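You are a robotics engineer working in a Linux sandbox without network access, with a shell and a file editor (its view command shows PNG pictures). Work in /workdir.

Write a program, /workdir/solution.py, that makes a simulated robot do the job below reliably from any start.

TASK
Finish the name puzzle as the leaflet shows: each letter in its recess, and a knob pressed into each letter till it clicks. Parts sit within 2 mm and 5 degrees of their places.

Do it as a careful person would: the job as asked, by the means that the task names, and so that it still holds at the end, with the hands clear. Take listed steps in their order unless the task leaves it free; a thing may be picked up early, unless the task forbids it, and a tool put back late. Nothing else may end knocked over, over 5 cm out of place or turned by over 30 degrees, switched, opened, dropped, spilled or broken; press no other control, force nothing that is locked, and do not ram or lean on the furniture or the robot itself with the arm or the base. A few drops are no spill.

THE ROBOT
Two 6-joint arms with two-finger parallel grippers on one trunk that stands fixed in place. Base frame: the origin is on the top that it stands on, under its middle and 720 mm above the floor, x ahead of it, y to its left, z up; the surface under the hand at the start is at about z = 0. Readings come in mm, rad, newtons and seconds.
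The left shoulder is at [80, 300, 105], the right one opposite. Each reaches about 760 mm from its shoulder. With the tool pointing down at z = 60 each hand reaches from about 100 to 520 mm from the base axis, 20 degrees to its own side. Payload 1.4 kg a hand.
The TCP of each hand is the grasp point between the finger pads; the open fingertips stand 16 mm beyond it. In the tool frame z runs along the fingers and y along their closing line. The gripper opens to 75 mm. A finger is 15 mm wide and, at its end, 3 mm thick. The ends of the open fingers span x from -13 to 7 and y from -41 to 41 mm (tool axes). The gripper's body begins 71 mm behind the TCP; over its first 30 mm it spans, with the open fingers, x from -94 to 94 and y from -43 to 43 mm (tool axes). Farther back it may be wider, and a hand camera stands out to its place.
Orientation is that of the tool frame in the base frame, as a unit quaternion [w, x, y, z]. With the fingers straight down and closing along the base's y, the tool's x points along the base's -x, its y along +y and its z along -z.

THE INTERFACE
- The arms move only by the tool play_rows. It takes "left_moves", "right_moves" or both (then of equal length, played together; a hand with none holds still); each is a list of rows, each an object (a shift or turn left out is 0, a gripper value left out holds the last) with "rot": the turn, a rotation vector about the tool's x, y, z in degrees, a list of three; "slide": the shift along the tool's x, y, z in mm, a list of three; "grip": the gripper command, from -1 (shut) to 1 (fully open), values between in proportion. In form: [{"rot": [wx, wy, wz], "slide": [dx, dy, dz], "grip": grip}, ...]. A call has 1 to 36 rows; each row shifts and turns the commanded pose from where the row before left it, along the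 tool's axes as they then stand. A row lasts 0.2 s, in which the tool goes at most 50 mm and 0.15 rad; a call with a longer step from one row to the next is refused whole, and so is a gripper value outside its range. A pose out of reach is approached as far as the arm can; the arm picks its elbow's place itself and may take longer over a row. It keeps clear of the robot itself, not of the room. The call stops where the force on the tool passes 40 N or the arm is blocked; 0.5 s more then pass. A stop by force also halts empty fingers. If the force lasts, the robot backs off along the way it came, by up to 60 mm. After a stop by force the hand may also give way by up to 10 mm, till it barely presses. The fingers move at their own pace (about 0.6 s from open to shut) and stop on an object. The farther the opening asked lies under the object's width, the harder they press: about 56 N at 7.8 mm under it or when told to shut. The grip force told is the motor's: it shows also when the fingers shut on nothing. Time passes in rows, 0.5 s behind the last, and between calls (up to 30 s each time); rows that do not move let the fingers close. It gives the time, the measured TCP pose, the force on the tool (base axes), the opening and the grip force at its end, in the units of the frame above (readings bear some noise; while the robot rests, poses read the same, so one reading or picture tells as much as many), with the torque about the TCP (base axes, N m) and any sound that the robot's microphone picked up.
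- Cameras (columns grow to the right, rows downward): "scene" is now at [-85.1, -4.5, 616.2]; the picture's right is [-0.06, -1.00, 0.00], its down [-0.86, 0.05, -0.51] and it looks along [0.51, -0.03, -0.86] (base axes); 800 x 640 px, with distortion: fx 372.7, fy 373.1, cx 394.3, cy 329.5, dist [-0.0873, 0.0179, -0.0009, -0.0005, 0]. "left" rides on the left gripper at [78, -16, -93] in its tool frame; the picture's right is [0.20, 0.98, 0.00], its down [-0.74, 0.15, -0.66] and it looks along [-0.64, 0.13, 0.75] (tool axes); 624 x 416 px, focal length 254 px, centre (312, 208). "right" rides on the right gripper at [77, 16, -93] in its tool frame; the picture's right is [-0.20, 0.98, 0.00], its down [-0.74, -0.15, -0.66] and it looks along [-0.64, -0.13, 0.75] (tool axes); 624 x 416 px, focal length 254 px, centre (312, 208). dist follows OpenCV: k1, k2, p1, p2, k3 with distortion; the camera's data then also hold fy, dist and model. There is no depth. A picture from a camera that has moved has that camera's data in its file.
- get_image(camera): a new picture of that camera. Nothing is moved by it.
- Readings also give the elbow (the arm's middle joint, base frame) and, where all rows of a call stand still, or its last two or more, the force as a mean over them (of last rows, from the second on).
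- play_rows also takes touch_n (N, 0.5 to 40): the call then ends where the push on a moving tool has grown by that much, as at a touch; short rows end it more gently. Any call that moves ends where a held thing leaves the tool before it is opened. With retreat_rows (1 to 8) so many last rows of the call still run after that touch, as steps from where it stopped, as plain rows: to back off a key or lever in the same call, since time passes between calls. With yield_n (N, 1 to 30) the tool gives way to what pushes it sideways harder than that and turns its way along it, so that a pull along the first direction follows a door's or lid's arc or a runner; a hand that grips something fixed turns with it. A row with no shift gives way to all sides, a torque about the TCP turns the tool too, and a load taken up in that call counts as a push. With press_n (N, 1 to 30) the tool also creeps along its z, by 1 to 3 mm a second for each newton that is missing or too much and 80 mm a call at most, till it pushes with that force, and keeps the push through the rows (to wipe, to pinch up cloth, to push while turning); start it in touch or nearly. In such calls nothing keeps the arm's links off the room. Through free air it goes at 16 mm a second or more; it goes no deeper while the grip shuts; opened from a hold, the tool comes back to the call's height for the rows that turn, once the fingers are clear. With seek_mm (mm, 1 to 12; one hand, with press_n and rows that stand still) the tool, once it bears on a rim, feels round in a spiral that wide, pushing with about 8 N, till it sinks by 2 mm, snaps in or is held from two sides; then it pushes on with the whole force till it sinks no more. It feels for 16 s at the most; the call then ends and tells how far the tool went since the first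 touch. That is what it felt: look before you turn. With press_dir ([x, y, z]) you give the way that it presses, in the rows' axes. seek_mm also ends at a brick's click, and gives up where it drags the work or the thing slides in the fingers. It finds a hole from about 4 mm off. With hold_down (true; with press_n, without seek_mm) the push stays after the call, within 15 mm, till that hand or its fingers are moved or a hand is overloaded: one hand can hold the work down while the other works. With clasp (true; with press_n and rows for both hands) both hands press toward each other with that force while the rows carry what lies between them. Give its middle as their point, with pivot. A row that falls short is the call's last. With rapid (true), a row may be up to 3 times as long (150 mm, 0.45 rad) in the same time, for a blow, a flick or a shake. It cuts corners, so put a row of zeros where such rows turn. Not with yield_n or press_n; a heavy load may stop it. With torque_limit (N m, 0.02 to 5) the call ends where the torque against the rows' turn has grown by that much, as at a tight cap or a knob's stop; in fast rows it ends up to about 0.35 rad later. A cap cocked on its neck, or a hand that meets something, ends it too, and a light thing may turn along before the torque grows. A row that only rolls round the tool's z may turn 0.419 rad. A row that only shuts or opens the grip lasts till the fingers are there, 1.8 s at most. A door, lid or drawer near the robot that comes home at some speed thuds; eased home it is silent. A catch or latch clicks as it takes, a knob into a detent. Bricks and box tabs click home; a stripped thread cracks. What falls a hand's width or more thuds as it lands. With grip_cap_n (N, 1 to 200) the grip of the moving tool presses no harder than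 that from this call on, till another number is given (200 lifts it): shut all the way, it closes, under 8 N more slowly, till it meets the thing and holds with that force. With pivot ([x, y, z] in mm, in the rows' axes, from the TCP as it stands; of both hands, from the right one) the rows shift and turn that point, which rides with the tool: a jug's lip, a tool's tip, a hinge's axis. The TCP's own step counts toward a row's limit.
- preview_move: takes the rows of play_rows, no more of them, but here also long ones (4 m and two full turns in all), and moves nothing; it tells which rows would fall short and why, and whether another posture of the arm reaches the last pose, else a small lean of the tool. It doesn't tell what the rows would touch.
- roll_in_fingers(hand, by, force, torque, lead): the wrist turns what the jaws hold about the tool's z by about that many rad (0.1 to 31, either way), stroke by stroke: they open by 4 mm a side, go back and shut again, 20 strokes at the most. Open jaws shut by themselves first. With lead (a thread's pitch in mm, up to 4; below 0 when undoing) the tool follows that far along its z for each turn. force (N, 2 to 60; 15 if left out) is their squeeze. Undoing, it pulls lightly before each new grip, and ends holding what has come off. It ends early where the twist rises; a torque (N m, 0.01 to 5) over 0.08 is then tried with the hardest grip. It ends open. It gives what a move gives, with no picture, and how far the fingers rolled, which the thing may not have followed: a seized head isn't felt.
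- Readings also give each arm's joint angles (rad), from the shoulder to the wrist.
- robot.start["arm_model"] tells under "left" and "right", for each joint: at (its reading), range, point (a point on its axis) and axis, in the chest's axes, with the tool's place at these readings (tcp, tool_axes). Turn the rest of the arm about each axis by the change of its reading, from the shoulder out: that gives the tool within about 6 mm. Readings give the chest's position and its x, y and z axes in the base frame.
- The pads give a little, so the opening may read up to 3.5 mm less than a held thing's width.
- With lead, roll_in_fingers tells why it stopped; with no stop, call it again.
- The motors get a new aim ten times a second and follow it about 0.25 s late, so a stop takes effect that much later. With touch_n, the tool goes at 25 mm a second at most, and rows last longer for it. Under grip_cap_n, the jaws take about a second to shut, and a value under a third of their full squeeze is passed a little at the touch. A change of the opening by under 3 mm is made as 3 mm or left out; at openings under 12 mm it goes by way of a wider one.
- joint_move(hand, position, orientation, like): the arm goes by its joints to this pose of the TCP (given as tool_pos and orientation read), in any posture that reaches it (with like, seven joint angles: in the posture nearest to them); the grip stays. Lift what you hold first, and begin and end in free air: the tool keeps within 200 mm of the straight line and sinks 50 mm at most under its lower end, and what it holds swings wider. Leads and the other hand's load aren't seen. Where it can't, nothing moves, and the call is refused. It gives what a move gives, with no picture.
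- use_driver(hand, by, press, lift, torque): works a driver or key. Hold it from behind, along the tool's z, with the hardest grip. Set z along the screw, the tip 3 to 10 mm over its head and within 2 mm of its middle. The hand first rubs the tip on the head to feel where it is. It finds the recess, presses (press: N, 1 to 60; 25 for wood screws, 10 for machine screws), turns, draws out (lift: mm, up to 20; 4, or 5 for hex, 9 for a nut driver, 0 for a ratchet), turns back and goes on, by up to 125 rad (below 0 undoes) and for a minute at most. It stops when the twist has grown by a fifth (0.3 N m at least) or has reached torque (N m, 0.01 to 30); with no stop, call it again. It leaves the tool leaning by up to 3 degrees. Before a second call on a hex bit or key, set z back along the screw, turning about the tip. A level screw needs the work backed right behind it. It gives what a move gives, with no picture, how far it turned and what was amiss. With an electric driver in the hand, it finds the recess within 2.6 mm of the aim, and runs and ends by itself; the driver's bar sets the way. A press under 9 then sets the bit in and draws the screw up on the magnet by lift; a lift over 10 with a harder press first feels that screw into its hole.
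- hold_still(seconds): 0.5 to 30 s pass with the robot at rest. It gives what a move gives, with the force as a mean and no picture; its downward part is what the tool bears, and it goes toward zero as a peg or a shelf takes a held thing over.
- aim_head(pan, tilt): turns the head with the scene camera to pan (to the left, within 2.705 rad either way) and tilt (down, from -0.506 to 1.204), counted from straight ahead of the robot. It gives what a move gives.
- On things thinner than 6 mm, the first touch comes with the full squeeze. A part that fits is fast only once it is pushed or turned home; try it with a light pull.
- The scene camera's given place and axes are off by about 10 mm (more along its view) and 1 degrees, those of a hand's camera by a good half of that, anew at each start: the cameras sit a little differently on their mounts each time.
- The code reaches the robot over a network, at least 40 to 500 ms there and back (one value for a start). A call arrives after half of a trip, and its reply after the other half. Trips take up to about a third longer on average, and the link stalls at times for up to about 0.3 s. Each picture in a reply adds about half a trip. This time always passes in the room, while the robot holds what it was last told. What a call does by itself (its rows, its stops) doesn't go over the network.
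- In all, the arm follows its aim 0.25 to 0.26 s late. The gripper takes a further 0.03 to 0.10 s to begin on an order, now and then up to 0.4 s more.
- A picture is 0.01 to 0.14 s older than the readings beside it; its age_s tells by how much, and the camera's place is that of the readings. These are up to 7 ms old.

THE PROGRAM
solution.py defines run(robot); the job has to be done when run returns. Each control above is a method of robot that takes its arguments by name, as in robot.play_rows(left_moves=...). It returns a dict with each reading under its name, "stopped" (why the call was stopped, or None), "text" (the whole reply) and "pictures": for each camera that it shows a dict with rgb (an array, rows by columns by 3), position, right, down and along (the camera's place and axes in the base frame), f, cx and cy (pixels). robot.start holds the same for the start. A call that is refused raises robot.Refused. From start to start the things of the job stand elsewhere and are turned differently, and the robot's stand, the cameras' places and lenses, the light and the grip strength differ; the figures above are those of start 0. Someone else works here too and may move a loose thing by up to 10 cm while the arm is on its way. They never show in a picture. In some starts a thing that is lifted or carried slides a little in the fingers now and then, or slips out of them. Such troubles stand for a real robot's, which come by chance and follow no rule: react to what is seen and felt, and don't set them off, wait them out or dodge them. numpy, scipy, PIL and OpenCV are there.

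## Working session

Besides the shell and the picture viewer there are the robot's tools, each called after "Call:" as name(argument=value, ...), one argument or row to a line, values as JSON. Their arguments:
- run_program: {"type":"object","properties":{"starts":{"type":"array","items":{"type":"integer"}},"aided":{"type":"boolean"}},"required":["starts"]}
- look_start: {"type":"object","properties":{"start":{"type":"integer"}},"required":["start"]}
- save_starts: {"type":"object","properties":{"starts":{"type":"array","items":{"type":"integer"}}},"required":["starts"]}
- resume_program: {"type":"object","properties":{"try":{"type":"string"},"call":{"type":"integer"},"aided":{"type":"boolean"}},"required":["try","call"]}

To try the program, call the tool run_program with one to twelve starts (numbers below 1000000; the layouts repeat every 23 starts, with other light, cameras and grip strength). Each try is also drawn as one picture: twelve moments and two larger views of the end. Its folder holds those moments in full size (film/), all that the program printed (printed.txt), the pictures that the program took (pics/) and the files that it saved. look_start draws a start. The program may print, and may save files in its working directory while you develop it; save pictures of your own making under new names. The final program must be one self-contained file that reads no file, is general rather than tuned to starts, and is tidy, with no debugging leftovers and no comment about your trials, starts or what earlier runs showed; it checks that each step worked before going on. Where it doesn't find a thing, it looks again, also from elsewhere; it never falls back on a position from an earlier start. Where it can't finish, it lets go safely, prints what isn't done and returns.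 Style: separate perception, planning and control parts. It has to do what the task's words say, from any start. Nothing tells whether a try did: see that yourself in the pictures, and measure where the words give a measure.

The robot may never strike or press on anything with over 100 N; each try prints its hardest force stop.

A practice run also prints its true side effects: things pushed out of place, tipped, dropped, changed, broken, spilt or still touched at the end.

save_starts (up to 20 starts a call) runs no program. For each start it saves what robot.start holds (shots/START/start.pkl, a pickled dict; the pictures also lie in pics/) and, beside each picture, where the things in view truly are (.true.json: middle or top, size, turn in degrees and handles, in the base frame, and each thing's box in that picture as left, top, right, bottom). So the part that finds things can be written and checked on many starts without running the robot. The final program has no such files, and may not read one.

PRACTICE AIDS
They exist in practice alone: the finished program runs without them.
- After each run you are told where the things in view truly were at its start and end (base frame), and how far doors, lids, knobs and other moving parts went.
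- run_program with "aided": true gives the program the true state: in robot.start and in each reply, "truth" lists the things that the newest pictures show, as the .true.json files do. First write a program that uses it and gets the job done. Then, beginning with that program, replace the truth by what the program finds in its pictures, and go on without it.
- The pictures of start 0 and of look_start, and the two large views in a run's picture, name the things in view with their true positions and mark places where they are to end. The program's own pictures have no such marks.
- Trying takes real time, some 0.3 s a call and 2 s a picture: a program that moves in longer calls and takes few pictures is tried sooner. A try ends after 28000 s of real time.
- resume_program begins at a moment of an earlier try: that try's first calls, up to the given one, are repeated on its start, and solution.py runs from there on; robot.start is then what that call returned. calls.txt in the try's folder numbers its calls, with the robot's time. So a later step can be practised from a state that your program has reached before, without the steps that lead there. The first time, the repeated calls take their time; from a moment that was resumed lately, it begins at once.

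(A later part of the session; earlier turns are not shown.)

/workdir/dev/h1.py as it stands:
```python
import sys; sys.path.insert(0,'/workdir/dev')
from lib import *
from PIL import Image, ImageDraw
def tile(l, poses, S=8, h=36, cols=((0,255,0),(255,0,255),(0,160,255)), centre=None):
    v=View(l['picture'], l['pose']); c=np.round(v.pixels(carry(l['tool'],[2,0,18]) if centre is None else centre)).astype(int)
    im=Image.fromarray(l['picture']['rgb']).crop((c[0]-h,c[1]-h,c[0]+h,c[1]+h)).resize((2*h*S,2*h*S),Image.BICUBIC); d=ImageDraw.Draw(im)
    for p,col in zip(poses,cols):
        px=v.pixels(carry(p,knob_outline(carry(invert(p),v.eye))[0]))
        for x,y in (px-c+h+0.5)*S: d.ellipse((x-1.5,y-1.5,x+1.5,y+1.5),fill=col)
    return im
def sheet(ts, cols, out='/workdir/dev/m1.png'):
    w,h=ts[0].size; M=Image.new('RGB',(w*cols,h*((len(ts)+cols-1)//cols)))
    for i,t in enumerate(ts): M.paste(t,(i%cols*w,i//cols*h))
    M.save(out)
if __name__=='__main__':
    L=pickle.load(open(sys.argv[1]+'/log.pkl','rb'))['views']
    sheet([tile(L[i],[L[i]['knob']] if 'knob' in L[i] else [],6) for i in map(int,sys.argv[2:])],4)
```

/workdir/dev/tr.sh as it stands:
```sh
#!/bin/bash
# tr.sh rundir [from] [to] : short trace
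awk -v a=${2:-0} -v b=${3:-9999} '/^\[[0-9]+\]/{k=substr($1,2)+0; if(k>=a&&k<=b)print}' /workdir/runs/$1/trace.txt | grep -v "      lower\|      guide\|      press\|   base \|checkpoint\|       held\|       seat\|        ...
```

```bash
cd /workdir; cat dev/src/70_control.py
```

```text
# ======================================================================================
# Control
# ======================================================================================

FIRM_GRIP, LIGHT_GRIP = 50.0, 4.0
HARDEST_PUSH = 34.0


class Setback(Exception):
    """A step did not go as planned; what is known has to be checked before another try."""


TROUBLES = (Setback, ValueError, ArithmeticError, cv2.error)  # a fit or a plan may also break down on a poor view


def require(condition, trouble):
    if not condition:
        raise Setback(trouble)


class Arm:
    """One arm with its hand camera.  Its poses are the true ones, by the calibration."""
    # How far each joint comes to rest behind its command, and its stiffness in N mm per rad.
    FRICTION_LAG = np.array([4.0, 11.0, 10.0, 9.0, 8.0, 7.0]) * 1e-3
    STIFFNESS = np.array([80.0, 80.0, 80.0, 15.0, 12.0, 12.0]) * 1e3

    def __init__(self, robot, hand):
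        self.robot, self.hand, self.chain = robot, hand, Chain(hand)
        self.snaps = 0
        self.note(robot.start)
        self.direction = np.zeros(6)
        self.lose_command()
        picture = robot.start["pictures"][hand]
        self.stated_mount = invert(tool_pose(hand, self.readings)) @ stated_pose(picture)
        self.camera_on_tool = self.stated_mount
        self.lens = Lens(picture)
        self.lens.hide_hand(self.stated_mount, FULL_OPENING, 20)
        self.part = self.held = None  # what the fingers hold, and its pose in the tool's frame

    # ---- state

    def note(self, reply):
        angles, side = reply[self.hand + "_joint angles"], SIDE[self.hand]
        self.readings = np.array([-side * angles[0], angles[1], angles[3], angles[4], side * (angles[5] - np.pi / 2), side * angles[6]])
        pose = tool_pose(self.hand, self.readings)
        pose[:3, 3] = reply[self.hand + "_tool_pos"]
        self.refine_readings(pose)
        self.opening = reply[self.hand + "_gripper_width"]
        self.force = np.array(reply[self.hand + "_contact_force"])
        self.snaps += any(sound in str(reply.get("heard")) for sound in ("snap", "click"))
        self.reply = reply  #DEV
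        if reply.get("heard"): trace("HEARD", reply["heard"])  #DEV

    def refine_readings(self, pose):
        """Poses are read more finely than joint angles."""
        joints = solve_joints(self.hand, pose)
        if np.all(np.abs(joints - self.readings) < 0.1):
            self.readings = joints

    @property
    def trend(self):
        return np.tanh((self.command - self.readings) / 0.004)

    @property
    def joints(self):
        return self.readings + self.chain.error(self.readings, self.trend)

    @property
    def tool(self):
        return self.chain.tool(self.joints)

    @property
    def load(self):
        """Balls that cover what the fingers hold, in the tool's frame."""
        return NO_LOAD if self.part is None else np.c_[carry(self.held, self.part.balls[:, :3]), self.part.balls[:, 3]]

    def picture(self):
        picture = self.robot.get_image(camera=self.hand)["pictures"][self.hand]
        self.refine_readings(stated_pose(picture) @ invert(self.stated_mount))
        return picture

    def look(self, margin=3):
        """A new view, in which the hand is marked as hidden with a margin in pixels."""
        picture = self.picture()
        view = View(picture, self.tool @ self.camera_on_tool)
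        view.hide_hand(self.camera_on_tool, self.opening, margin)
        trace_view(self, picture, view)  #DEV
        return view

    # ---- commands

    def play(self, rows, **options):
        """Play rows, all of which have to come through."""
        try:
            reply = self.robot.play_rows(**{self.hand + "_moves": rows}, **options)
        except self.robot.Refused as refusal:
            raise Setback(f"a move was refused: {refusal}") from None
        self.note(reply)
        fell_short = any("out of reach" in key for key in reply)
        if reply["stopped"] or fell_short:
            self.chain.berth = min(self.chain.berth + 6 * fell_short, 18)
            trace("STOPPED", reply["text"][:900])  #DEV
            self.lose_command()
            raise Setback(f"the {self.hand} arm was stopped: {reply['stopped'] or 'out of reach'}")

    def send(self, commands):
        """Give the joints commands, one a row."""
        commands = np.clip(commands, JOINT_LOW + 0.003, JOINT_HIGH - 0.003)
        poses = tool_pose(self.hand, np.vstack([self.command, commands]))
        rows = [{"slide": step[:3].tolist(), "rot": (step[3:] / DEG).tolist()} for step in untwist(invert(poses[:-1]) @ poses[1:])]
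        for first in range(0, len(rows), 36):
            self.play(rows[first:first + 36])
            self.command = commands[min(first + 36, len(rows)) - 1]
        trace_play(self, len(rows))  #DEV

    def lose_command(self):
        self.command, self.command_known = self.readings, False
        self.droop = np.zeros(6)

    def regain_command(self):
        """After a stop the commanded pose is only roughly known; set it anew where the hand is."""
        if not self.command_known:
            pose = tool_pose(self.hand, self.readings)
            x, y, z, w = Rotation.from_matrix(pose[:3, :3]).as_quat().tolist()
            self.command = self.readings
            try:
                self.note(self.robot.joint_move(hand=self.hand, position=place(pose).tolist(), orientation=[w, x, y, z]))
                self.command_known = True
            except self.robot.Refused:  # the rough command has to do till the hand is in free air
                trace("REFUSED joint_move")  #DEV
                pass

    def grip(self, opening, force=200.0):
        """Open to a width, or shut with a force."""
        if opening < 1 or abs(opening - self.opening) > 1.5:
            self.play([{"grip": float(np.clip(2 * opening / FULL_OPENING - 1, -1, 1))}, {}, {}], grip_cap_n=force)

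    def let_go(self, gap):
        """Open the fingers by a gap on each side."""
        self.part = self.held = None
        self.grip(self.opening + 2 + 2 * gap)

    # ---- quick moves, good to some mm

    def move(self, path):
        """Take the true joints along a path, one posture a row.

        The commands lead each joint by its friction and by the droop that the last move showed.
        """
        self.regain_command()
        commands, reached = [], self.joints
        for joints in path:
            moving = np.abs(joints - reached) > 0.0005
            self.direction = np.where(moving, np.sign(joints - reached), self.direction)
            reached = np.where(moving, joints, reached)
            lead = self.droop + self.FRICTION_LAG * self.direction
            commands.append(reached - self.chain.error(reached - self.chain.offset, np.tanh(lead / 0.004)) + lead)
        self.send(commands + commands[-1:])
        self.droop = np.clip(self.command - self.readings - self.FRICTION_LAG * self.direction, -0.03, 0.03)

    def travel(self, waypoints):
        """Go through true joint angles, easing into and out of each."""
        path = []
        for start, end in zip(waypoints, waypoints[1:]):
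            poses = tool_pose(self.hand, np.linspace(start, end, 21))
            steps = untwist(invert(poses[:-1]) @ poses[1:])
            count = int(20 * max(length(steps[:, :3]).max() / 26, length(steps[:, 3:]).max() / 0.085)) + 2
            shares = np.linspace(0, 1, count + 1)[1:]
            path += [start + (end - start) * (share - 0.4 * np.sin(2 * np.pi * share) / (2 * np.pi)) for share in shares]
        self.droop = np.zeros(6)
        self.move(path)

    def slide(self, goal, shortfall=0.06):
        """Take the tool straight to a pose; joints at the end of their range may fall short by some angle."""
        way = untwist(invert(self.tool) @ goal)
        count = int(max(length(way[:3]) / 10, length(way[3:]) / 0.06)) + 1
        path = self.chain.joints_for(between(self.tool, goal, np.linspace(0, 1, count + 1)[1:]))
        require(self.chain.joint_room(path).min() > -shortfall, f"a pose is beyond the {self.hand} arm's reach")
        self.move(np.clip(path, *self.chain.limits))

    def rise(self, height):
        self.slide(raised(self.tool, height), 0.3)

    # ---- fine moves, led by the readings

    def miss(self, goal, point):
        """How far a point of the tool is from where a goal pose has it, in the base's axes."""
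        return carry(goal, point) - carry(self.tool, point)

    def steer(self, aim, point, onward):
        """One step of a slow loop that draws the tool to an aim, and moves it on to the next one."""
        frame = shift(point)
        miss = untwist(invert(self.tool @ frame) @ aim @ frame)
        step = frame @ twist(np.r_[np.clip(0.7 * miss[:3], -2.5, 2.5), np.clip(0.5 * miss[3:], -0.01, 0.01)]) @ invert(frame)
        command = solve_joints(self.hand, tool_pose(self.hand, self.command) @ step @ invert(aim) @ onward)
        require(joint_room(command) > -0.05, f"a pose is beyond the {self.hand} arm's reach")
        self.send(joint_line(self.command, command, 0.05)[1:])

    def guide(self, path, point):
        """Take the tool closely along a path of poses."""
        for aim, onward in zip(path, path[1:]):
            self.steer(aim, point, onward)
            trace("      guide", self.miss(onward, point), D(invert(self.tool) @ onward)[3:])  #DEV

    def lower(self, goal, point, tolerance, step, clear=0.0):
        """Come down on a pose till something is in the way, and tell the height that is left.

        Near the height at which the way is no longer clear, the tool goes slowly, and only while in line.
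        A touch shows in the force and in how far the command has gone on alone; its push is taken off again.
        """
        lead, unloaded = -3.0, self.command
        for _ in range(int(-self.miss(goal, point)[2] / step) + 30):
            miss = self.miss(goal, point)
            height, off = -miss[2], length(miss[:2]) / (tolerance + max(-miss[2] - clear - 4, 0) / 5)
            trace("      lower", lead, miss, self.force[2], untwist(invert(self.tool) @ goal)[3:] / DEG)  #DEV
            if height < 0.8 and (off < 1 or clear > 0):
                break
            if lead > 2 and lead + 1.5 * self.force[2] > 19:
                self.send(joint_line(self.command, unloaded, 0.02)[1:])
                break
            drop = np.clip(max(abs(height - clear), lead) / 2, 0.8, step) * np.clip(2 - off, 0, 1) * (height > 0.8)
            self.steer(raised(goal, height), point, raised(goal, height - drop))
            sunk = height + self.miss(goal, point)[2]
            lead, unloaded = (0.0, self.command) if sunk > max(0.6 * drop, 0.5) else (lead + drop - sunk, unloaded)
        return -self.miss(goal, point)[2]

    def press(self, point, travel):
        """Press down at a point of the tool ever harder, till a snap is heard or the point has gone some way.

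        Each joint is led by what its share of the force bends it.  The force is taken off again.
        """
        command, start, snaps = self.command, self.tool, self.snaps
        for _ in range(20):
            gone, spare = length(self.miss(start, point)), HARDEST_PUSH - length(self.force)
            if self.snaps > snaps or gone > travel or spare < 0:
                break
            force = np.clip(spare / 4, 1.5, 4.0)
            lead = -force * self.chain.jacobian(self.joints, point)[:, 2] / self.STIFFNESS
            self.send(joint_line(self.command, self.command + lead, 0.01)[1:])
            trace("      press", self.miss(start, point), self.force)  #DEV
        self.send(joint_line(self.command, command, 0.02)[1:])
        return gone


class Body:
    """Both arms and the head, moving about a work place."""

    def __init__(self, robot):
        self.robot = robot
        self.arms = [Arm(robot, hand) for hand in HANDS]
        self.workplace = None

    def obstacles(self, *without):
        """All that is on the table, but for some parts and what the hands hold."""
        return Obstacles(self.workplace, [*without, *(arm.part for arm in self.arms)])

    def draw_closer(self):
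        """Let the arms come closer to the robot itself from now on; false if they can't."""
        berths = [arm.chain.berth for arm in self.arms]
        for arm in self.arms:
            arm.chain.berth = max(arm.chain.berth - 3, -6)
        return max(berths) > -6

    def nearest_arms(self, point):
        """The arms, the one that works best at a point first."""
        return sorted(self.arms, key=lambda arm: abs(length(arm_foot(arm.hand) - point) - 260))

    def travel(self, arm, joints, margin):
        require(arm.chain.joint_room(joints) > 0, f"a pose is beyond the {arm.hand} arm's reach")
        obstacles = self.obstacles()
        waypoints = plan_path(arm.joints, joints, arm.chain.limits,
                              lambda path: obstacles.room_of_all(arm.chain, path, arm.opening, arm.load), margin)
        require(waypoints, f"the {arm.hand} arm has no free path")
        arm.travel(waypoints)

    def park(self, arm):
        if joint_distance(arm.joints, parking_joints(arm.hand)) > 0.15:
            self.travel(arm, parking_joints(arm.hand), 20)

    def go(self, arm, joints, margin=14.0):
        """Take an arm somewhere, with the other one out of its way."""
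        for other in self.arms:
            if other is not arm:
                self.park(other)
        self.travel(arm, joints, margin)

    def hover(self, arm, tool, height):
        self.go(arm, arm.chain.joints_for(raised(tool, height)))

    def overview(self, pan):
        """The scene camera's view of the table in a direction."""
        self.robot.aim_head(pan=float(pan), tilt=1.02)
        picture = self.robot.get_image(camera="scene")["pictures"]["scene"]
        view = View(picture, stated_pose(picture))
        trace_view(None, picture, view)  #DEV
        return view
```

```bash
cd /workdir; cat dev/src/10_geometry.py dev/src/20_models.py
```

```text
"""Finish the name puzzle: each letter into its recess, then a knob into each letter.

Lengths are in mm and angles in rad.  A pose is a 4 x 4 matrix, in the robot's base frame
unless something else is said; most helpers also take stacks of poses.

The file has five parts: geometry and models, perception, planning, control, and the job.
"""
import copy
import itertools
from collections import Counter
from dataclasses import dataclass, replace

import cv2
import numpy as np
from scipy.ndimage import map_coordinates
from scipy.optimize import least_squares
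from scipy.spatial.transform import Rotation

# ======================================================================================
# Geometry
# ======================================================================================

X, Y, Z = np.eye(3)
DEG = np.pi / 180
invert = np.linalg.inv


def length(vectors):
    return np.linalg.norm(vectors, axis=-1)


def unit(vectors):
    return vectors / np.maximum(length(vectors), 1e-12)[..., None]


def shift(offset):
    """The pose that only shifts."""
    offset = np.asarray(offset, float)
    result = np.tile(np.eye(4), offset.shape[:-1] + (1, 1))
    result[..., :3, 3] = offset
    return result


def turn(axis, angle):
    """The pose that only turns about a unit axis."""
    cross = np.zeros((4, 4))
    cross[:3, :3] = np.cross(np.eye(3), axis)
    angle = np.asarray(angle, float)[..., None, None]
    return np.eye(4) + np.sin(angle) * cross + (1 - np.cos(angle)) * (cross @ cross)


def twist(vector):
    """The pose of a shift and a rotation vector."""
    vector = np.asarray(vector, float)
    return shift(vector[:3]) @ turn(unit(vector[3:]), length(vector[3:]))


def untwist(pose):
    """The shift and the rotation vector of a pose."""
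    return np.concatenate([pose[..., :3, 3], Rotation.from_matrix(pose[..., :3, :3]).as_rotvec()], axis=-1)


def carry(pose, points):
    """Points given in a pose's frame, in the frame around it."""
    points = np.asarray(points, float)
    if pose.ndim == 2:
        return points @ pose[:3, :3].T + pose[:3, 3]
    if points.ndim == 1:
        return pose[..., :3, :3] @ points + pose[..., :3, 3]
    return points @ np.swapaxes(pose[..., :3, :3], -1, -2) + pose[..., None, :3, 3]


def place(pose):
    return pose[..., :3, 3]


def heading(pose):
    return np.arctan2(pose[..., 1, 0], pose[..., 0, 0])


def raised(pose, height):
    return shift(height * Z) @ pose


def at_height(points, z):
    """Points of a plane, given a third coordinate."""
    points = np.asarray(points, float)
    return np.concatenate([points[..., :2], np.broadcast_to(z, points.shape[:-1])[..., None]], axis=-1)


def between(start, end, shares):
    """Poses on the straight way from one pose to another."""
    step = untwist(invert(start) @ end)
    return start @ shift(np.multiply.outer(shares, step[:3])) @ turn(unit(step[3:]), np.multiply(shares, length(step[3:])))


def rectangle(left, right, near, far):
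    return np.array([(left, near), (right, near), (right, far), (left, far)], float)


def circle(count):
    angles = np.arange(count) * 2 * np.pi / count
    return np.stack([np.cos(angles), np.sin(angles)], axis=1)


def sides(polygon):
    """Directions, outward normals and lengths of an anticlockwise polygon's sides."""
    steps = np.roll(polygon, -1, axis=0) - polygon
    along = unit(steps)
    return along, along[:, ::-1] * [1, -1], length(steps)


def grown(polygon, margin):
    normals = sides(polygon)[1]
    before = np.roll(normals, 1, axis=0)
    return polygon + margin * (normals + before) / (1 + (normals * before).sum(1))[:, None]


def along_sides(polygon, spacing, from_corner):
    """Points along a polygon, off its corners, with their sides' directions and normals."""
    rows = []
    for corner, along, normal, size in zip(polygon, *sides(polygon)):
        count = max(1, int((size - 2 * from_corner) / spacing) + 1)
        for distance in size / 2 + spacing * (np.arange(count) - (count - 1) / 2):
            rows.append((corner + distance * along, along, normal))
    return np.moveaxis(np.array(rows), 1, 0)


def hull(points):
    return cv2.convexHull(np.asarray(points, np.float32))[:, 0]


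def depth_in(polygon, points):
    """How far points lie inside a polygon; below zero outside."""
    outline = polygon.astype(np.float32)
    return np.array([cv2.pointPolygonTest(outline, (float(p[0]), float(p[1])), True) for p in points])


# ======================================================================================
# Models: the robot
# ======================================================================================

HANDS = ("left", "right")
SIDE = {"left": 1.0, "right": -1.0}
OTHER = {"left": "right", "right": "left"}
FINGERS_DOWN = np.diag([-1.0, 1.0, -1.0, 1.0])
FULL_OPENING = 75.0
FINGER_END = 16.0

# Joints: yaw, shoulder, elbow, wrist pitch, wrist side, roll.  The elbow is never let come near straight.
JOINT_LOW = np.array([-2.5, -1.536, 0.6, -1.536, -1.536, -2.059])
JOINT_HIGH = np.array([2.5, 2.059, 3.054, 1.536, 1.536, 2.059])
SHOULDER = np.array([20.0, 0.0, 105.0])
UPPER_ARM = 264.0
FOREARM = np.array([245.0, 0.0, 60.0])
FOOT_PLATE = rectangle(-36, 36, -100, 100)
FOOT_BOX = np.array([38.0, 108.0, 59.0])  # how far the robot keeps its hands from an arm's foot
TRUNK_RADIUS = 48.0
WRIST_LINK = 74.0
WRIST_TO_TCP = np.array([44.0, 0.0, 166.3])

# A finger in the tool frame, with y counted outward from its pad.
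FINGER_OUTER_EDGE = np.array([(7.26, 2.56, 16.12), (7.32, 7.42, -11.38), (7.65, 25.4, -55.44)])
FINGER_PAD_EDGE = np.array([(6.54, 0.1, 16.03), (-4.75, -0.09, 15.59), (-53.73, 1.53, -41.0)])
FINGER_BALLS = np.array(
    [(x, 1.3, 14.7, 1.3) for x in (5.6, 1.0, -3.8)]
    + [(x, y, z, y) for xs, y, z in (((5, -2, -8), 1.9, 10), ((4.5, -4, -12), 2.5, 4), ((4, -7, -18), 3.3, -4),
                                     ((3, -11, -26), 4.5, -14), ((0, -18, -36), 7.5, -28), ((-3, -30, -58), 11, -44),
                                     ((-5, -45, -84), 13, -60)) for x in xs])


def arm_foot(hand):
    return np.array([60.0, 300.0 * SIDE[hand], 0.0])


def link_poses(hand, joints):
    """Poses of the upper arm, the forearm, the wrist and the tool."""
    yaw, shoulder, elbow, pitch, side, roll = np.moveaxis(joints, -1, 0)
    upper = shift(arm_foot(hand)) @ turn(Z, yaw) @ shift(SHOULDER) @ turn(Y, shoulder)
    fore = upper @ shift(UPPER_ARM * Z) @ turn(Y, elbow - np.pi / 2)
    wrist = fore @ shift(FOREARM) @ turn(Y, pitch - np.pi / 2) @ shift(-WRIST_LINK * Z)
    return upper, fore, wrist, wrist @ turn(X, side) @ turn(Z, roll) @ FINGERS_DOWN @ shift(WRIST_TO_TCP)


def tool_pose(hand, joints):
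    return link_poses(hand, joints)[3]


def solve_joints(hand, tool):
    """Joint angles for a tool pose, whatever the joints' ranges; NaN beyond the arm's length."""
    x, y, z = np.moveaxis(carry(tool, -WRIST_TO_TCP) - arm_foot(hand), -1, 0)
    yaw = np.arctan2(y, x)
    rest = turn(Z, -yaw) @ tool @ FINGERS_DOWN
    side = -np.arcsin(np.clip(rest[..., 1, 2], -1, 1))
    lean = np.arctan2(rest[..., 0, 2], rest[..., 2, 2])
    roll = np.arctan2(rest[..., 1, 0], rest[..., 1, 1])
    out = np.hypot(x, y) - SHOULDER[0] + WRIST_LINK * np.sin(lean)
    up = z - SHOULDER[2] + WRIST_LINK * np.cos(lean)
    span = np.hypot(out, up)
    cosine = (UPPER_ARM ** 2 + span ** 2 - length(FOREARM) ** 2) / (2 * UPPER_ARM * span)
    shoulder = np.arctan2(out, up) - np.arccos(np.where(np.abs(cosine) < 1, cosine, np.nan))
    slope = np.arctan2(FOREARM[2], FOREARM[0]) - np.arctan2(up - UPPER_ARM * np.cos(shoulder),
                                                            out - UPPER_ARM * np.sin(shoulder))
    return np.stack([yaw, shoulder, slope - shoulder + np.pi / 2, lean - slope + np.pi / 2, side, roll], axis=-1)


def joint_room(joints, low=JOINT_LOW, high=JOINT_HIGH):
    """The least angle left to the end of a joint's range."""
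    return np.nan_to_num(np.minimum(joints - low, high - joints).min(axis=-1), nan=-1.0)


def parking_joints(hand):
    """A posture out of the way, with the hand high and turned off to its own side."""
    return np.array([SIDE[hand] * 1.45, -0.25, 1.55, 1.2, 0.0, 0.0])


def to_foot(hand, points):
    return length(np.maximum(np.abs(points - arm_foot(hand)) - FOOT_BOX, 0))


def to_upper_arm(pose, points):
    """The distances of points to a shoulder and its upper arm."""
    local = carry(invert(pose), points)
    return np.minimum(length(local + 4 * Z) - 50, length(local - np.clip(local[..., 2:], 0, UPPER_ARM) * Z) - 30)


def gravity_moments(joints):
    """The moments in N m with which the arm's own weight turns its joints."""
    _, shoulder, elbow, pitch, side, _ = np.moveaxis(joints, -1, 0)
    lean = shoulder + elbow + pitch - np.pi
    at_wrist = -1.35 * np.sin(lean)
    at_elbow = 5.4 * np.sin(shoulder + elbow - 0.275) + at_wrist
    return np.stack([0 * side, 8.8 * np.sin(shoulder) + at_elbow, at_elbow, at_wrist,
                     -0.48 * np.sin(side) * np.cos(lean), 0 * side], axis=-1)


class Chain:
    """An arm's true kinematics, with the errors of its joint readings.

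    Its terms are each joint's offset, gain, play and give under the arm's weight, and the offsets of its foot and its tool.
    The arm is zeroed in its middle posture: there the joints' offsets tilt the tool, but hardly shift it.
    """
    MIDDLE = np.array([0.0, 0.08, 1.72, 1.36, 0.0, 0.0])
    USUAL = np.array([(0, 6, 6, 0, 0, 0), np.zeros(6), (-2.9, -0.7, -0.5, -0.6, -0.4, -0.9), (0, 0.75, 1.15, 4.6, 0, 0),
                      (1500, 0, -2300, 0, -13.3, 0), (-1000, 0, -1400, 0, -1.7, 0)]) * 1e-3
    SPREAD = np.array([(12, 12, 12, 55, 35, 50), np.full(6, 3), np.full(6, 0.6), (0, 0.2, 0.3, 1.5, 1.5, 0),
                       (2000, 2000, 1000, 6, 6, 1), (600, 600, 700, 3, 3, 3)]) * 1e-3
    WRIST_SLACK = np.array([0, 0, 0, 2.0, 4.4, 0]) * 1e-3

    def __init__(self, hand):
        self.hand = hand
        self.berth = 0.0  # extra room to keep from the robot itself
        self.set_terms(self.USUAL)

    def set_terms(self, terms):
        self.offset, self.gain, self.play, self.give = terms[:4]
        drift = place(tool_pose(self.hand, self.MIDDLE + self.offset) - tool_pose(self.hand, self.MIDDLE))
        self.foot = shift(arm_foot(self.hand) - at_height(drift, 0)) @ twist(terms[4]) @ shift(-arm_foot(self.hand))
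        self.tool_offset = twist(terms[5])
        self.limits = JOINT_LOW + np.maximum(self.offset, 0), JOINT_HIGH + np.minimum(self.offset, 0)  # they hold for readings too

    def error(self, readings, trend):
        """What to add to joint readings; trend is the way that each joint last moved."""
        moments = gravity_moments(readings + self.offset)
        return (self.offset + self.gain * (readings - self.MIDDLE) + self.play * trend
                + self.give * (moments - gravity_moments(self.MIDDLE)) + self.WRIST_SLACK * np.tanh(moments / 0.15))

    def links(self, joints):
        upper, fore, wrist, tool = link_poses(self.hand, joints)
        return [self.foot @ link for link in (upper, fore, wrist, tool @ self.tool_offset)]

    def tool(self, joints):
        return self.foot @ tool_pose(self.hand, joints) @ self.tool_offset

    def jacobian(self, joints, point):
        """How a point of the tool moves with each joint, one row for each."""
        places = carry(self.tool(joints + np.vstack([np.zeros(6), 1e-5 * np.eye(6)])), point)
        return (places[1:] - places[0]) / 1e-5

    def joints_for(self, tool):
        return solve_joints(self.hand, invert(self.foot) @ tool @ invert(self.tool_offset))

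    def joint_room(self, joints):
        return joint_room(joints, *self.limits)

    def own_room(self, joints, opening):
        """The arm's room from the robot itself, whose other arm is parked.  The robot guards that by its readings."""
        upper, fore, wrist, tool = link_poses(self.hand, joints - self.offset)
        other = OTHER[self.hand]
        parked = link_poses(other, parking_joints(other))[0]

        def room(link, balls, margin):
            points = carry(link, balls[:, :3])
            gaps = [length(points[..., :2]) - TRUNK_RADIUS, to_foot(other, points), to_upper_arm(parked, points) - margin]
            if link is tool:
                gaps += [to_foot(self.hand, points), to_upper_arm(upper, points)]
            return (np.min(gaps, axis=0) - balls[:, 3]).min(axis=-1)
        hand_balls = np.vstack([body_balls(self.hand), finger_balls(opening)])
        rooms = room(tool, hand_balls, 2), room(wrist, WRIST_BALLS, 24), room(fore, FOREARM_BALLS[1:], 24)
        return np.min(rooms, axis=0) - 3 - self.berth


def finger_points(points, side, opening):
    """Points of the finger on one side, in the tool frame."""
    return points[:, :3] * [1, side, 1] + side * opening / 2 * Y


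def finger_balls(opening):
    """Balls (x, y, z, radius) that cover both fingers, in the tool frame."""
    return np.vstack([np.c_[finger_points(FINGER_BALLS, side, opening), FINGER_BALLS[:, 3]] for side in (-1, 1)])


def body_balls(hand):
    """Balls that cover the gripper's body and its camera, in the tool frame."""
    side = SIDE[hand]
    return np.array([(x, y, -79, 11) for x in (0, -44, -84) for y in (-35, 0, 35)]
                    + [(-44, 0, z, 32) for z in (-105, -135, -166)]
                    + [(-78, 0, -100, 16), (84, -16 * side, -102, 24), (45, -8 * side, -112, 9), (15, 0, -116, 9)], float)


NO_LOAD = np.zeros((0, 4))
WRIST_BALLS = np.array([(0, 0, WRIST_LINK, 42), (52, 0, 0, 42), (62, 0, 15, 40)], float)
FOREARM_BALLS = np.array([(0, 0, 0, 55), (80, 0, 30, 45), (165, 0, 45, 42)], float)

# ======================================================================================
# Models: the puzzle and its work place
# ======================================================================================

# A letter's frame lies in the middle of its underside, x along the name and y up the letter.
NAME = "HAZEL"
OUTLINES = {name: np.array(points, float) for name, points in {
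    "H": [(-23, -28), (-8, -28), (-8, -7.6), (8, -7.6), (8, -28), (23, -28), (23, 28), (8, 28), (8, 7.6), (-8, 7.6),
          (-8, 28), (-23, 28)],
    "A": [(-26, -28), (-10.6, -28), (-7.4, -17.6), (7.4, -17.6), (10.6, -28), (26, -28), (9, 28), (-9, 28)],
    "Z": [(-22, -28), (22, -28), (22, -14), (-2, -14), (22, 14.8), (22, 28), (-22, 28), (-22, 14), (2, 14), (-22, -14.8)],
    "E": [(-21, -28), (21, -28), (21, -14.8), (-6, -14.8), (-6, -6.6), (15, -6.6), (15, 6.6), (-6, 6.6), (-6, 14.8),
          (21, 14.8), (21, 28), (-21, 28)],
    "L": [(-20, -28), (20, -28), (20, -12.8), (-4, -12.8), (-4, 28), (-20, 28)]}.items()}
HOLES = {"H": (0.0, 0.0), "A": (0.0, 15.1), "Z": (0.0, 0.0), "E": (-11.0, 0.0), "L": (-12.0, -8.4)}
LETTER_THICKNESS = 15.0
LETTER_BEVEL = 0.9
HOLE_RADIUS = 2.8
# Range of hue; and how rich the wood or the board can be in that hue, at the least and at the most.
COLOURS = {"H": (332, 369, 0.07, 0.2), "A": (12, 42, 0.25, 0.5), "Z": (42, 66, 0.25, 0.5),
           "E": (85, 165, 0.06, 0.1), "L": (203, 240, 0.07, 0.2)}
# Weights of red, green and blue whose sum falls off from a letter to wood, board and shade alike.
TINTS = {"H": (1, -1, 0), "A": (1, -0.7, -0.3), "Z": (0.3, 0.7, -1), "E": (-0.8, 1, -0.2), "L": (-1, 0, 1)}

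# The base's frame lies in the middle of its top, with its axes like those of a seated letter.
RECESS_PLACES = {"H": -128.0, "A": -61.0, "Z": 5.0, "E": 69.0, "L": 131.0}
RECESS_DEPTH = 4.25
RECESS_RIM = 0.95
RECESS_CHAMFER = 0.55
SHADE_DEPTH = 1.3  # a wall's dark band shows this much below the wall itself
BASE_TOP = 18.0
BASE_OUTLINE = rectangle(-175, 175, -46, 46)
BOARD_TOP = 6.0
BOARD_OUTLINE = rectangle(-420, 420, -140, 100)
STOP_TOP = 12.0
STOPS_OUTLINE = rectangle(-181, 181, -52, 52)
STAND_TOP = 16.0
STAND_PLACES = np.array([(-375, -50), (-375, -5), (-375, 40), (375, -25), (375, 20)], float)
STAND_OUTLINE = rectangle(-9, 9, -9, 9)
# A higher table, the shelf, overhangs the board; the leaflet leans back on it.
SHELF_FRONT, SHELF_UNDERSIDE, SHELF_TOP = 105.0, 104.0, 140.0
LEAFLET_LEAN = 36 * DEG

# A knob's frame lies in the middle of its head, with z toward the peg.  Profile: (z, radius).
KNOB_PROFILE = np.array([(-6.45, 3.9), (-5.6, 5.5), (-4.4, 6.3), (-3.3, 6.55), (2.6, 6.55), (4.2, 5.95), (6.0, 4.35),
                         (7.3, 4.05), (9.5, 4.45), (13.65, 5.35), (13.65, 2.85), (20.5, 2.8), (21.5, 2.2)])
HEAD_RADIUS = 6.5
KNOB_MIDDLE = 7.0 * Z
KNOB_SHOULDER = 13.65
KNOB_TIP = 21.5
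KNOB_DROOP = 7 * DEG
PEG_LENGTH = KNOB_TIP - KNOB_SHOULDER


def seat_pose(base, name):
    """The pose of a letter that lies in its recess."""
    return base @ shift([RECESS_PLACES[name], 0, -RECESS_DEPTH])


def lying_knob(head, direction, droop=KNOB_DROOP):
    """The pose of a knob whose peg points in a direction of the table and droops."""
    return shift(head) @ turn(Z, direction) @ turn(Y, np.pi / 2 + np.asarray(droop))


def standing_knob(mouth):
    """The pose of a knob that stands in a hole, from the pose of the hole's mouth."""
    return mouth @ FINGERS_DOWN @ shift(-KNOB_SHOULDER * Z)


def is_upended(knob_pose):
    """Whether a knob stands on its head."""
    return knob_pose[2, 2] > 0.8


def swing_of(held):
    """How far a held knob's peg points from the tool's z toward its x."""
    return np.arctan2(held[..., 0, 2], held[..., 2, 2])


@dataclass(eq=False)
class Knob:
    """A knob, and how clearly it was last seen."""
    pose: np.ndarray
    clarity: float = 1.0
    name = "knob"
    foot = KNOB_TIP * Z
    shell = np.vstack([at_height(circle(12) * radius, z) for z, radius in KNOB_PROFILE])
    balls = np.array([(0, 0, 0, 6.5), (0, 0, 10.5, 5), (0, 0, 18.5, 3)], float)

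    @property
    def middle(self):
        return carry(self.pose, KNOB_MIDDLE)

    def solids(self):
        """Outlines on the table, each with the heights of its bottom and its top."""
        shell = carry(self.pose, self.shell)
        return [(hull(shell[:, :2]), shell[:, 2].min(), shell[:, 2].max())]


@dataclass(eq=False)
class Letter:
    """A letter; it has no pose while its place is unknown."""
    name: str
    pose: np.ndarray = None
    clarity: float = 0.0
    seated: bool = False
    has_knob: bool = False
    clicked: bool = False
    foot = np.zeros(3)

    @property
    def middle(self):
        return carry(self.pose, LETTER_THICKNESS / 2 * Z)

    @property
    def mouth(self):
        return self.pose @ shift([*HOLES[self.name], LETTER_THICKNESS])

    @property
    def shell(self):
        return np.vstack([at_height(OUTLINES[self.name], z) for z in (0, LETTER_THICKNESS)])

    @property
    def balls(self):
        points = along_sides(grown(OUTLINES[self.name], -2), 10, 0)[0]
        return np.c_[at_height(points, 2.0), np.full(len(points), 2.0)]

    def solids(self):
        shell = carry(self.pose, self.shell)
        own = [(face[:, :2], shell[:, 2].min(), shell[:, 2].max()) for face in np.split(shell, 2)]
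        return own + (Knob(standing_knob(self.mouth)).solids() if self.has_knob else [])


class Workplace:
    """What is known of the table: the base, the letters, the loose knobs, and other things that lie about."""

    def __init__(self, base):
        self.base = base
        self.letters = {name: Letter(name) for name in NAME}
        self.knobs = []
        self.clutter = []

    @property
    def parts(self):
        return [letter for letter in self.letters.values() if letter.pose is not None] + self.knobs

    @property
    def stands(self):
        """The mouths of the holes in the stands that are meant for the knobs."""
        return self.base @ shift(at_height(STAND_PLACES, STAND_TOP - BASE_TOP))

    def forget(self, part):
        if part in self.knobs:
            self.knobs.remove(part)
        elif isinstance(part, Letter):
            part.pose, part.clarity, part.seated = None, 0.0, False

    def is_all_known(self):
        letters = self.letters.values()
        knobs = sum(letter.has_knob for letter in letters) + sum(knob.clarity > 0.5 for knob in self.knobs)
        return all(letter.pose is not None for letter in letters) and knobs >= len(NAME)

    def on_table(self, outline):
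        """An outline of the base's frame in the table's coordinates."""
        return carry(self.base, at_height(outline, 0))[..., :2]

    def floor(self, points, margin=0.0):
        """The height of what lies under points: the table, the board, a stop or the base."""
        local = carry(invert(self.base), at_height(points, BASE_TOP))[..., :2]
        levels = ((BOARD_OUTLINE, BOARD_TOP), (STOPS_OUTLINE, STOP_TOP), (BASE_OUTLINE, BASE_TOP))
        return np.max([top * np.all((local > outline[0] - margin) & (local < outline[2] + margin), axis=-1)
                       for outline, top in levels], axis=0)

    def in_work_area(self, points):
        local = carry(invert(self.base), points)
        return (np.abs(local[..., 0]) < 600) & (local[..., 1] > -290) & (local[..., 1] < 190)
```

```bash
cd /workdir; ls runs | tr '\n' ' '; echo; for d in runs/*start6 runs/*start29 runs/*start52 runs/*start75; do echo $d; ls $d | head -20 | tr '\n' ' '; echo; done; cat dev/v11.py; cat dev/u1.py; cat dev/ov.py
```

```text
002_start1 004_start0 005_start11 006_start11 007_start24 008_start24 009_start24 010_start0 010_start12 011_start11 011_start14 011_start15 011_start19 011_start21 011_start3 011_start6 011_start9 012_start10 013_start10 014_start10 015_start10 016_start0 017_start0 018_start0 019_start0 020_start0 021_start0 022_start0 023_start1 023_start12 023_start6 024_start24 024_start26 024_start29 024_start30 024_start32 024_start34 024_start38 024_start42 025_start0 026_start47 026_start48 026_start50 026_start51 026_start52 026_start53 026_start54 026_start56 027_start0 028_start71 028_start73 028_start75 028_start77 028_start78 028_start79 028_start80 028_start81 028_start82 028_start83 028_start84 028_start90 029_start80 030_start75 
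runs/011_start6
calls.txt film film.png log.pkl pics printed.txt sight.pkl solution.py trace.txt v 
runs/023_start6
calls.txt ck1004.pkl ck1132.pkl ck118.pkl ck153.pkl ck252.pkl ck255.pkl ck258.pkl ck260.pkl ck262.pkl ck265.pkl ck267.pkl ck269.pkl ck272.pkl ck274.pkl ck276.pkl ck294.pkl ck310.pkl ck340.pkl ck415.pkl 
runs/024_start29
calls.txt ck1173.pkl ck1232.pkl ck126.pkl ck1401.pkl ck1497.pkl ck160.pkl ck1679.pkl ck1856.pkl ck1861.pkl ck1862.pkl ck1864.pkl ck1866.pkl ck1868.pkl ck1870.pkl ck1872.pkl ck1874.pkl ck1876.pkl ck1878.pkl ck428.pkl 
runs/026_start52
calls.txt ck1044.pkl ck1098.pkl ck1201.pkl ck1248.pkl ck1296.pkl ck1341.pkl ck1389.pkl ck1434.pkl ck1483.pkl ck1527.pkl ck1577.pkl ck1629.pkl ck1675.pkl ck1845.pkl ck1946.pkl ck2023.pkl ck2125.pkl ck381.pkl ck451.pkl 
runs/028_start75
calls.txt ck1027.pkl ck1111.pkl ck1137.pkl ck1141.pkl ck1146.pkl ck1149.pkl ck1152.pkl ck1155.pkl ck1158.pkl ck1160.pkl ck1163.pkl ck1165.pkl ck1178.pkl ck1182.pkl ck143.pkl ck178.pkl ck334.pkl ck398.pkl ck437.pkl 
runs/030_start75
calls.txt ck122.pkl ck14.pkl ck154.pkl ck184.pkl ck217.pkl ck248.pkl ck316.pkl ck337.pkl ck366.pkl ck400.pkl ck403.pkl ck435.pkl ck51.pkl ck83.pkl film film.png log.pkl pics printed.txt 
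from v9 import *
import sys,os
def sim2(j,knob,letter):
    W=j.workplace; arms=j.body.arms; log=[]
    for step in range(3):
        for a in arms: a.chain.berth=0.0
        endings=insertion_costs(letter.mouth,arms,j.body.obstacles())
        moves=plan_knob(knob,endings,j.body.obstacles(knob),2,6)
        if moves: return log+[f'pick {min(m.cost for m in moves):.1f}']
        while not (plan:=plan_push(knob,arms,j.body.obstacles(knob),knob_pick_cost)):
            if not j.body.draw_closer(): return log+['STUCK']
        a,s,e=plan; way=place(e)-place(s)
        if is_upended(knob.pose): knob.pose=lying_knob(place(knob.pose),np.arctan2(way[1],way[0]))
        knob.pose=shift(way-7*unit(way))@knob.pose
        knob.pose=raised(knob.pose,W.floor(place(knob.pose))+6.5-knob.pose[2,3]); log.append(f'push {a.hand[0]} b{a.chain.berth} {way[:2].round()} z{carry(s,FINGER_END*Z)[2]:.0f}')
    return log+['LOOP']
rng=np.random.default_rng(int(sys.argv[1]))
j=rest('/workdir/runs/028_start75/ck1146.pkl'); W=j.workplace
if sys.argv[1]=='0':
    print(sim2(j,W.knobs[0],W.letters['L']))
    W.knobs=[Knob(shift([200,10,12.5]))]; print(sim2(j,W.knobs[0],W.letters['L']))
for it in range(int(sys.argv[2])):
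    while True:
        p=np.array([rng.uniform(102,130),rng.choice([-1,1])*rng.uniform(190,410),6.5])
        pose=lying_knob(p,rng.uniform(0,6.28)); k=Knob(pose); sh=carry(pose,k.shell)
        if np.ptp(W.floor(sh))==0 and all(depth_in(arm_foot(h)[:2]+FOOT_PLATE,sh).max()<-2 for h in HANDS): break
    W.knobs=[k]; t=time.time()
    print(p[:2].round(),round(np.arctan2(pose[1,2],pose[0,2])/DEG),sim2(j,k,W.letters['L']),round(time.time()-t,1),flush=True)
from ov import *
import glob, time
class FakeRobot:
    start=None; Refused=Exception
def rest(path):
    j=restore(FakeRobot(),path)
    for a in j.body.arms:
        a.chain.berth=0.0; a.chain.limits=JOINT_LOW + np.maximum(a.chain.offset, 0), JOINT_HIGH + np.minimum(a.chain.offset, 0)
    j.relays=getattr(j,'relays',0)
    return j
if __name__=='__main__':
  ims=[]
  for r in sorted(glob.glob('/workdir/runs/024*')):
    cks=sorted(glob.glob(r+'/ck*.pkl'),key=lambda p:int(p.split('ck')[-1][:-4]))
    j=rest(cks[0]); W=j.workplace; W.clutter=[]; W.knobs=[]
    yb=W.base[1,3]
    out=[]
    for arm in j.body.arms:
        t=time.time()
        ob=j.body.obstacles()
        q=side_view(arm,ob)
        cam=arm.chain.tool(q)@arm.camera_on_tool
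        cells = carry(W.base, [(-SIDE[arm.hand] * u, v, -12) for u in range(440, 720, 30) for v in range(-260, 0, 30)])
        cov=coverage(arm.lens,cam[None],cells,520)[0]
        sh=np.array([(140+a,yb+590+b,20) for a in (-100,0,100) for b in (-120,0,120)],float)
        cs=coverage(arm.lens,cam[None],sh,700)[0]
        out.append(f"{arm.hand} cam {place(cam).round()} tcp {place(arm.chain.tool(q)).round()} cov {cov.mean():.2f} shirt {cs.mean():.2f} t {time.time()-t:.1f}")
    print(r[-11:],round(yb),round(heading(W.base)/DEG),out)
import sys; sys.path.insert(0,'/workdir/dev')
from lib import *
import lib
lib.trace=lambda *a:None
from PIL import Image, ImageDraw
from h1 import sheet
def load(r):
    import glob
    return pickle.load(open(glob.glob(f'/workdir/runs/{r}*/log.pkl')[0],'rb'))
def mkview(l,m=3):
    v=View(l['picture'],l['pose'])
    if l['hand']: v.hide_hand(l['mount'],l['opening'],m)
    return v
LAST={}
_fp=lib.fit_pose
def fp(view,pose,measure,reaches,prior,expected=None):
    f=_fp(view,pose,measure,reaches,prior,expected); LAST['e']=measure(f.pose,2); LAST['pose']=f.pose; return f
lib.fit_pose=fp
def draw(v,centre,h=70,S=3.4,text='',img=None,edges=True):
    c=np.round(v.pixels(centre)).astype(int)
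    im=Image.fromarray(np.uint8(v.rgb if img is None else np.dstack([img*255]*3))).crop((c[0]-h,c[1]-h,c[0]+h,c[1]+h)).resize((int(2*h*S),)*2,Image.BICUBIC); d=ImageDraw.Draw(im)
    if edges:
        e=LAST['e']; px=v.pixels(carry(LAST['pose'],e.points))
        for (x,y),f,o in zip((px-c+h+0.5)*S,e.found,e.offsets): d.ellipse((x-1.5,y-1.5,x+1.5,y+1.5),fill=(0,255,255) if not f else (0,255,0) if abs(o)<0.9 else (255,0,255))
    d.text((3,3),text,fill=(255,255,255),stroke_width=1,stroke_fill=(0,0,0))
    return im
```

```bash
cd /workdir; dev/tr.sh 030_start75 | cut -c1-200 | head -150
```

```text
[0] ===== do_knob L 1796.20
[2] stands [0.07 0. 0. 0. 0. ]
[3] stands [0.3 0.3 0.29 0. 0. ]
[4] stands [0.2 0. 0.28 0. 0. ]
[5] stands [0.17 0. 0. 0. 0. ]
[6] stands [0. 0.46 0.28 0. 0. ]
[6] knob 0.57 [118.05 350.45 5.65] [-0.17 0.98 -0.12] 0
[6] searched 7 ['H', 'A', 'Z', 'E', 'L'] [(0.57, array([118., 350., 6.]))]
[6] SETBACK a knob is no longer where it was
[6] ===== do_knob L 1851.30
[7] knob 0.67 [119.59 344.15 13.5 ] [0. 0. 1.] 0
[7] push left [120.75 327.48 17.43] [120.75 414.48 17.43] [-0.26 -0.51 -0.82]
[7] ===== do_knob L 1906.90
[9] stands [0. 0.2 0.09 0. 0. ]
[10] stands [0. 0. 0.11 0. 0. ]
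[10] knob 0.47 [118.69 350.39 5.65] [-0.18 0.98 -0.12] 0
[12] stands [0.25 0.15 0.33 0. 0. ]
[12] knob 0.50 [118.74 351.56 5.65] [-0.23 0.96 -0.12] 1
[13] stands [0. 0.25 0.17 0. 0. ]
[16] knob 0.49 [118.27 349.15 5.65] [-0.14 0.98 -0.12] 1
[20] stands [0. 0. 0. 0. 0.19]
[21] searched 0 ['H', 'A', 'Z', 'E', 'L'] [(0.5, array([119., 352., 6.]))]
[21] SETBACK a knob is no longer where it was
[21] ===== do_knob L 2018.20
[22] knob 0.57 [117.93 350.35 5.65] [-0.14 0.98 -0.12] 0
[22] push left [119.48 326.8 4.43] [119.48 413.8 4.43] [-0.26 -0.51 -0.82]
[22] ===== do_knob L 2084.10
[24] knob 0.44 [102.03 382.7 5.65] [-0.37 0.92 -0.12] 0
[26] stands [0.33 0.34 0.42 0. 0. ]
[26] knob 0.43 [101.72 382.75 5.65] [-0.44 0.89 -0.12] 1
[27] stands [0. 0. 0.1 0. 0. ]
[32] stands [0. 0. 0. 0.33 0. ]
[34] stands [0. 0.53 0.49 0. 0. ]
[34] knob 0.53 [287.52 518.13 22.58] [-0. 0. -1.] 0
[34] searched 0 ['H', 'A', 'Z', 'E', 'L'] [(0.44, array([102., 383., 6.])), (0.53, array([288., 518., 23.]))]
[34] SETBACK a knob is no longer where it was
[34] ===== do_knob L 2217.30
[35] stands [0.4 0.41 0.47 0. 0. ]
[36] stands [0.17 0.16 0. 0. 0. ]
[37] stands [0.39 0.28 0.01 0. 0. ]
[38] stands [0. 0.33 0.26 0. 0. ]
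[43] stands [0. 0. 0. 0. 0.35]
[44] stands [0. 0. 0. 0.28 0.29]
[46] stands [0.34 0.4 0.14 0. 0. ]
[46] searched 0 ['H', 'A', 'Z', 'E', 'L'] [(0.44, array([102., 383., 6.]))]
[46] SETBACK a knob is no longer where it was
[46] ===== do_knob L 2334.10
[49] stands [0. 0.33 0.37 0. 0. ]
[50] stands [0. 0. 0.25 0. 0. ]
[50] knob 0.43 [102.38 383.56 5.65] [-0.38 0.92 -0.12] 0
[51] stands [0.48 0.17 0.21 0. 0. ]
[52] knob 0.41 [100.78 383.26 5.65] [-0.38 0.92 -0.12] 1
[53] stands [0. 0. 0. 0. 0.14]
[56] stands [0. 0. 0. 0. 0.37]
[57] stands [0. 0. 0. 0. 0.34]
[58] searched 0 ['H', 'A', 'Z', 'E', 'L'] [(0.43, array([102., 384., 6.]))]
[58] SETBACK a knob is no longer where it was
[58] ===== do_knob L 2468.90
[62] stands [0.22 0.29 0.17 0. 0. ]
[63] stands [0.29 0.39 0.23 0. 0. ]
[65] stands [0. 0. 0.14 0. 0. ]
[67] stands [0. 0. 0. 0.33 0. ]
[71] searched 0 ['H', 'A', 'Z', 'E', 'L'] []
[71] SETBACK a knob is no longer where it was
[71] ===== do_knob L 2583.80
[74] stands [0. 0. 0. 0. 0.39]
[77] knob 0.41 [272.16 134.38 23.65] [ 0.29 0.95 -0.12] 0
[79] stands [ 0. 0. 0. 0. -0.]
[80] knob 0.45 [314.97 156.96 23.65] [-0.1 -0.99 -0.12] 0
[82] stands [0. 0. 0.11 0. 0. ]
[86] stands [0. 0. 0.27 0. 0. ]
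[86] searched 0 ['H', 'A', 'Z', 'E', 'L'] [(0.41, array([272., 134., 24.])), (0.45, array([315., 157., 24.]))]
[90] stands [0. 0. 0.18 0. 0. ]
[95] stands [0. 0. 0. 0.21 0. ]
[97] stands [0. 0.35 0. 0. 0. ]
[97] knob 0.40 [105.41 369.33 5.65] [-0.17 -0.98 -0.12] 0
[98] searched 0 ['H', 'A', 'Z', 'E', 'L'] [(0.41, array([272., 134., 24.])), (0.4, array([105., 369., 6.]))]
[98] SETBACK a knob is no longer where it was
[98] ===== do_knob L 2865.30
[101] stands [0.04 0. 0. 0. 0. ]
[105] stands [0. 0.08 0.14 0. 0. ]
[105] knob 0.45 [240.98 296.22 12.07] [-0.15 -0.98 -0.09] 0
[106] stands [0.37 0. 0.18 0. 0. ]
[107] stands [0. 0.46 0.5 0. 0. ]
[107] knob 0.50 [330.9 531.42 22.56] [ 0. 0. -1.] 0
[107] searched 4 ['H', 'A', 'Z', 'E', 'L'] [(0.4, array([105., 369., 6.])), (0.45, array([241., 296., 12.])), (0.5, array([331., 531., 23.]))]
[107] SETBACK a knob is no longer where it was
[107] ===== do_knob L 2954.60
[108] stands [0.31 0.13 0.19 0. 0. ]
[109] stands [0.25 0.2 0. 0. 0. ]
[110] stands [0.16 0.26 0.17 0. 0. ]
[111] stands [0.33 0.35 0. 0. 0. ]
[112] knob 0.40 [337.44 263.28 14.01] [ 0.38 -0.92 -0.1 ] 0
[114] stands [0.09 0. 0. 0. 0. ]
[118] stands [0. 0. 0. 0. 0.31]
[119] stands [0. 0. 0. 0. 0.35]
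[120] searched 0 ['H', 'A', 'Z', 'E', 'L'] [(0.4, array([105., 369., 6.])), (0.45, array([241., 296., 12.])), (0.4, array([337., 263., 14.]))]
[120] SETBACK a knob is no longer where it was
[120] ===== do_knob L 3065.50
[124] knob 0.47 [312.68 153.38 23.65] [-0.17 -0.98 -0.12] 0
[128] knob 0.40 [264.42 -32. 23.57] [1. 0.05 0. ] 0
[129] knob 0.42 [298.64 178.29 23.65] [-0.02 0.99 -0.12] 0
[130] stands [0. 0.39 0.19 0. 0. ]
[131] stands [0.46 0. 0. 0. 0. ]
[132] stands [0. 0.15 0.17 0. 0. ]
[133] stands [0.13 0. 0. 0. 0. ]
[133] searched 0 ['H', 'A', 'Z', 'E', 'L'] [(0.4, array([105., 369., 6.])), (0.45, array([241., 296., 12.])), (0.47, array([313., 153., 24.])), (0.4, 
[133] SETBACK a knob is no longer where it was
[133] ===== do_knob L 3221.50
[134] SETBACK the knob can neither be taken nor pushed
[134] ===== do_knob L 3239.80
[139] stands [0.12 0. 0.32 0. 0. ]
[140] knob 0.45 [101.76 383.65 5.65] [-0.38 0.92 -0.12] 1
[141] stands [0.25 0. 0. 0. 0. ]
[142] stands [0.46 0.46 0.2 0. 0. ]
[144] stands [0. 0. 0. 0.36 0.3 ]
[147] searched 0 ['H', 'A', 'Z', 'E', 'L'] [(0.45, array([241., 296., 12.])), (0.4, array([264., -32., 24.])), (0.45, array([102., 384., 6.]))]
[147] SETBACK a knob is no longer where it was
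[148] recess H 0.92 96 [-0.16 -1.31 -0.3 -0.91 -0.23 0.24] 0.22 misfit 2.11
[148] recess A 0.82 42 [-0.67 -1.07 0.57 0.21 1.39 0.72] 1.07 misfit 1.63
[148] recess Z 0.91 92 [-0.51 -1.03 -0.34 -0.13 0.04 -0.11] -0.27 misfit 1.62
[148] recess E 0.95 18 [ 0.66 -1.44 -0.37 1.54 -0.14 -0.82] 0.41 misfit 3.42
[148] recess L 0.00 0 [-0. 0. 0. 0. -0. -0.] 0.00 misfit 0.00
[149] recess E 0.85 93 [ 0.83 -0.84 -0.2 -1.38 -0.27 -0.07] 0.56 misfit 1.69
[149] recess L 0.95 79 [-0.69 -0.68 -0.87 -2.01 1.38 0.07] 0.58 misfit 2.01
[150] recess L 0.99 82 [-1. -1.22 -0.63 -0.8 3.09 0.23] 0.81 misfit 1.93
```

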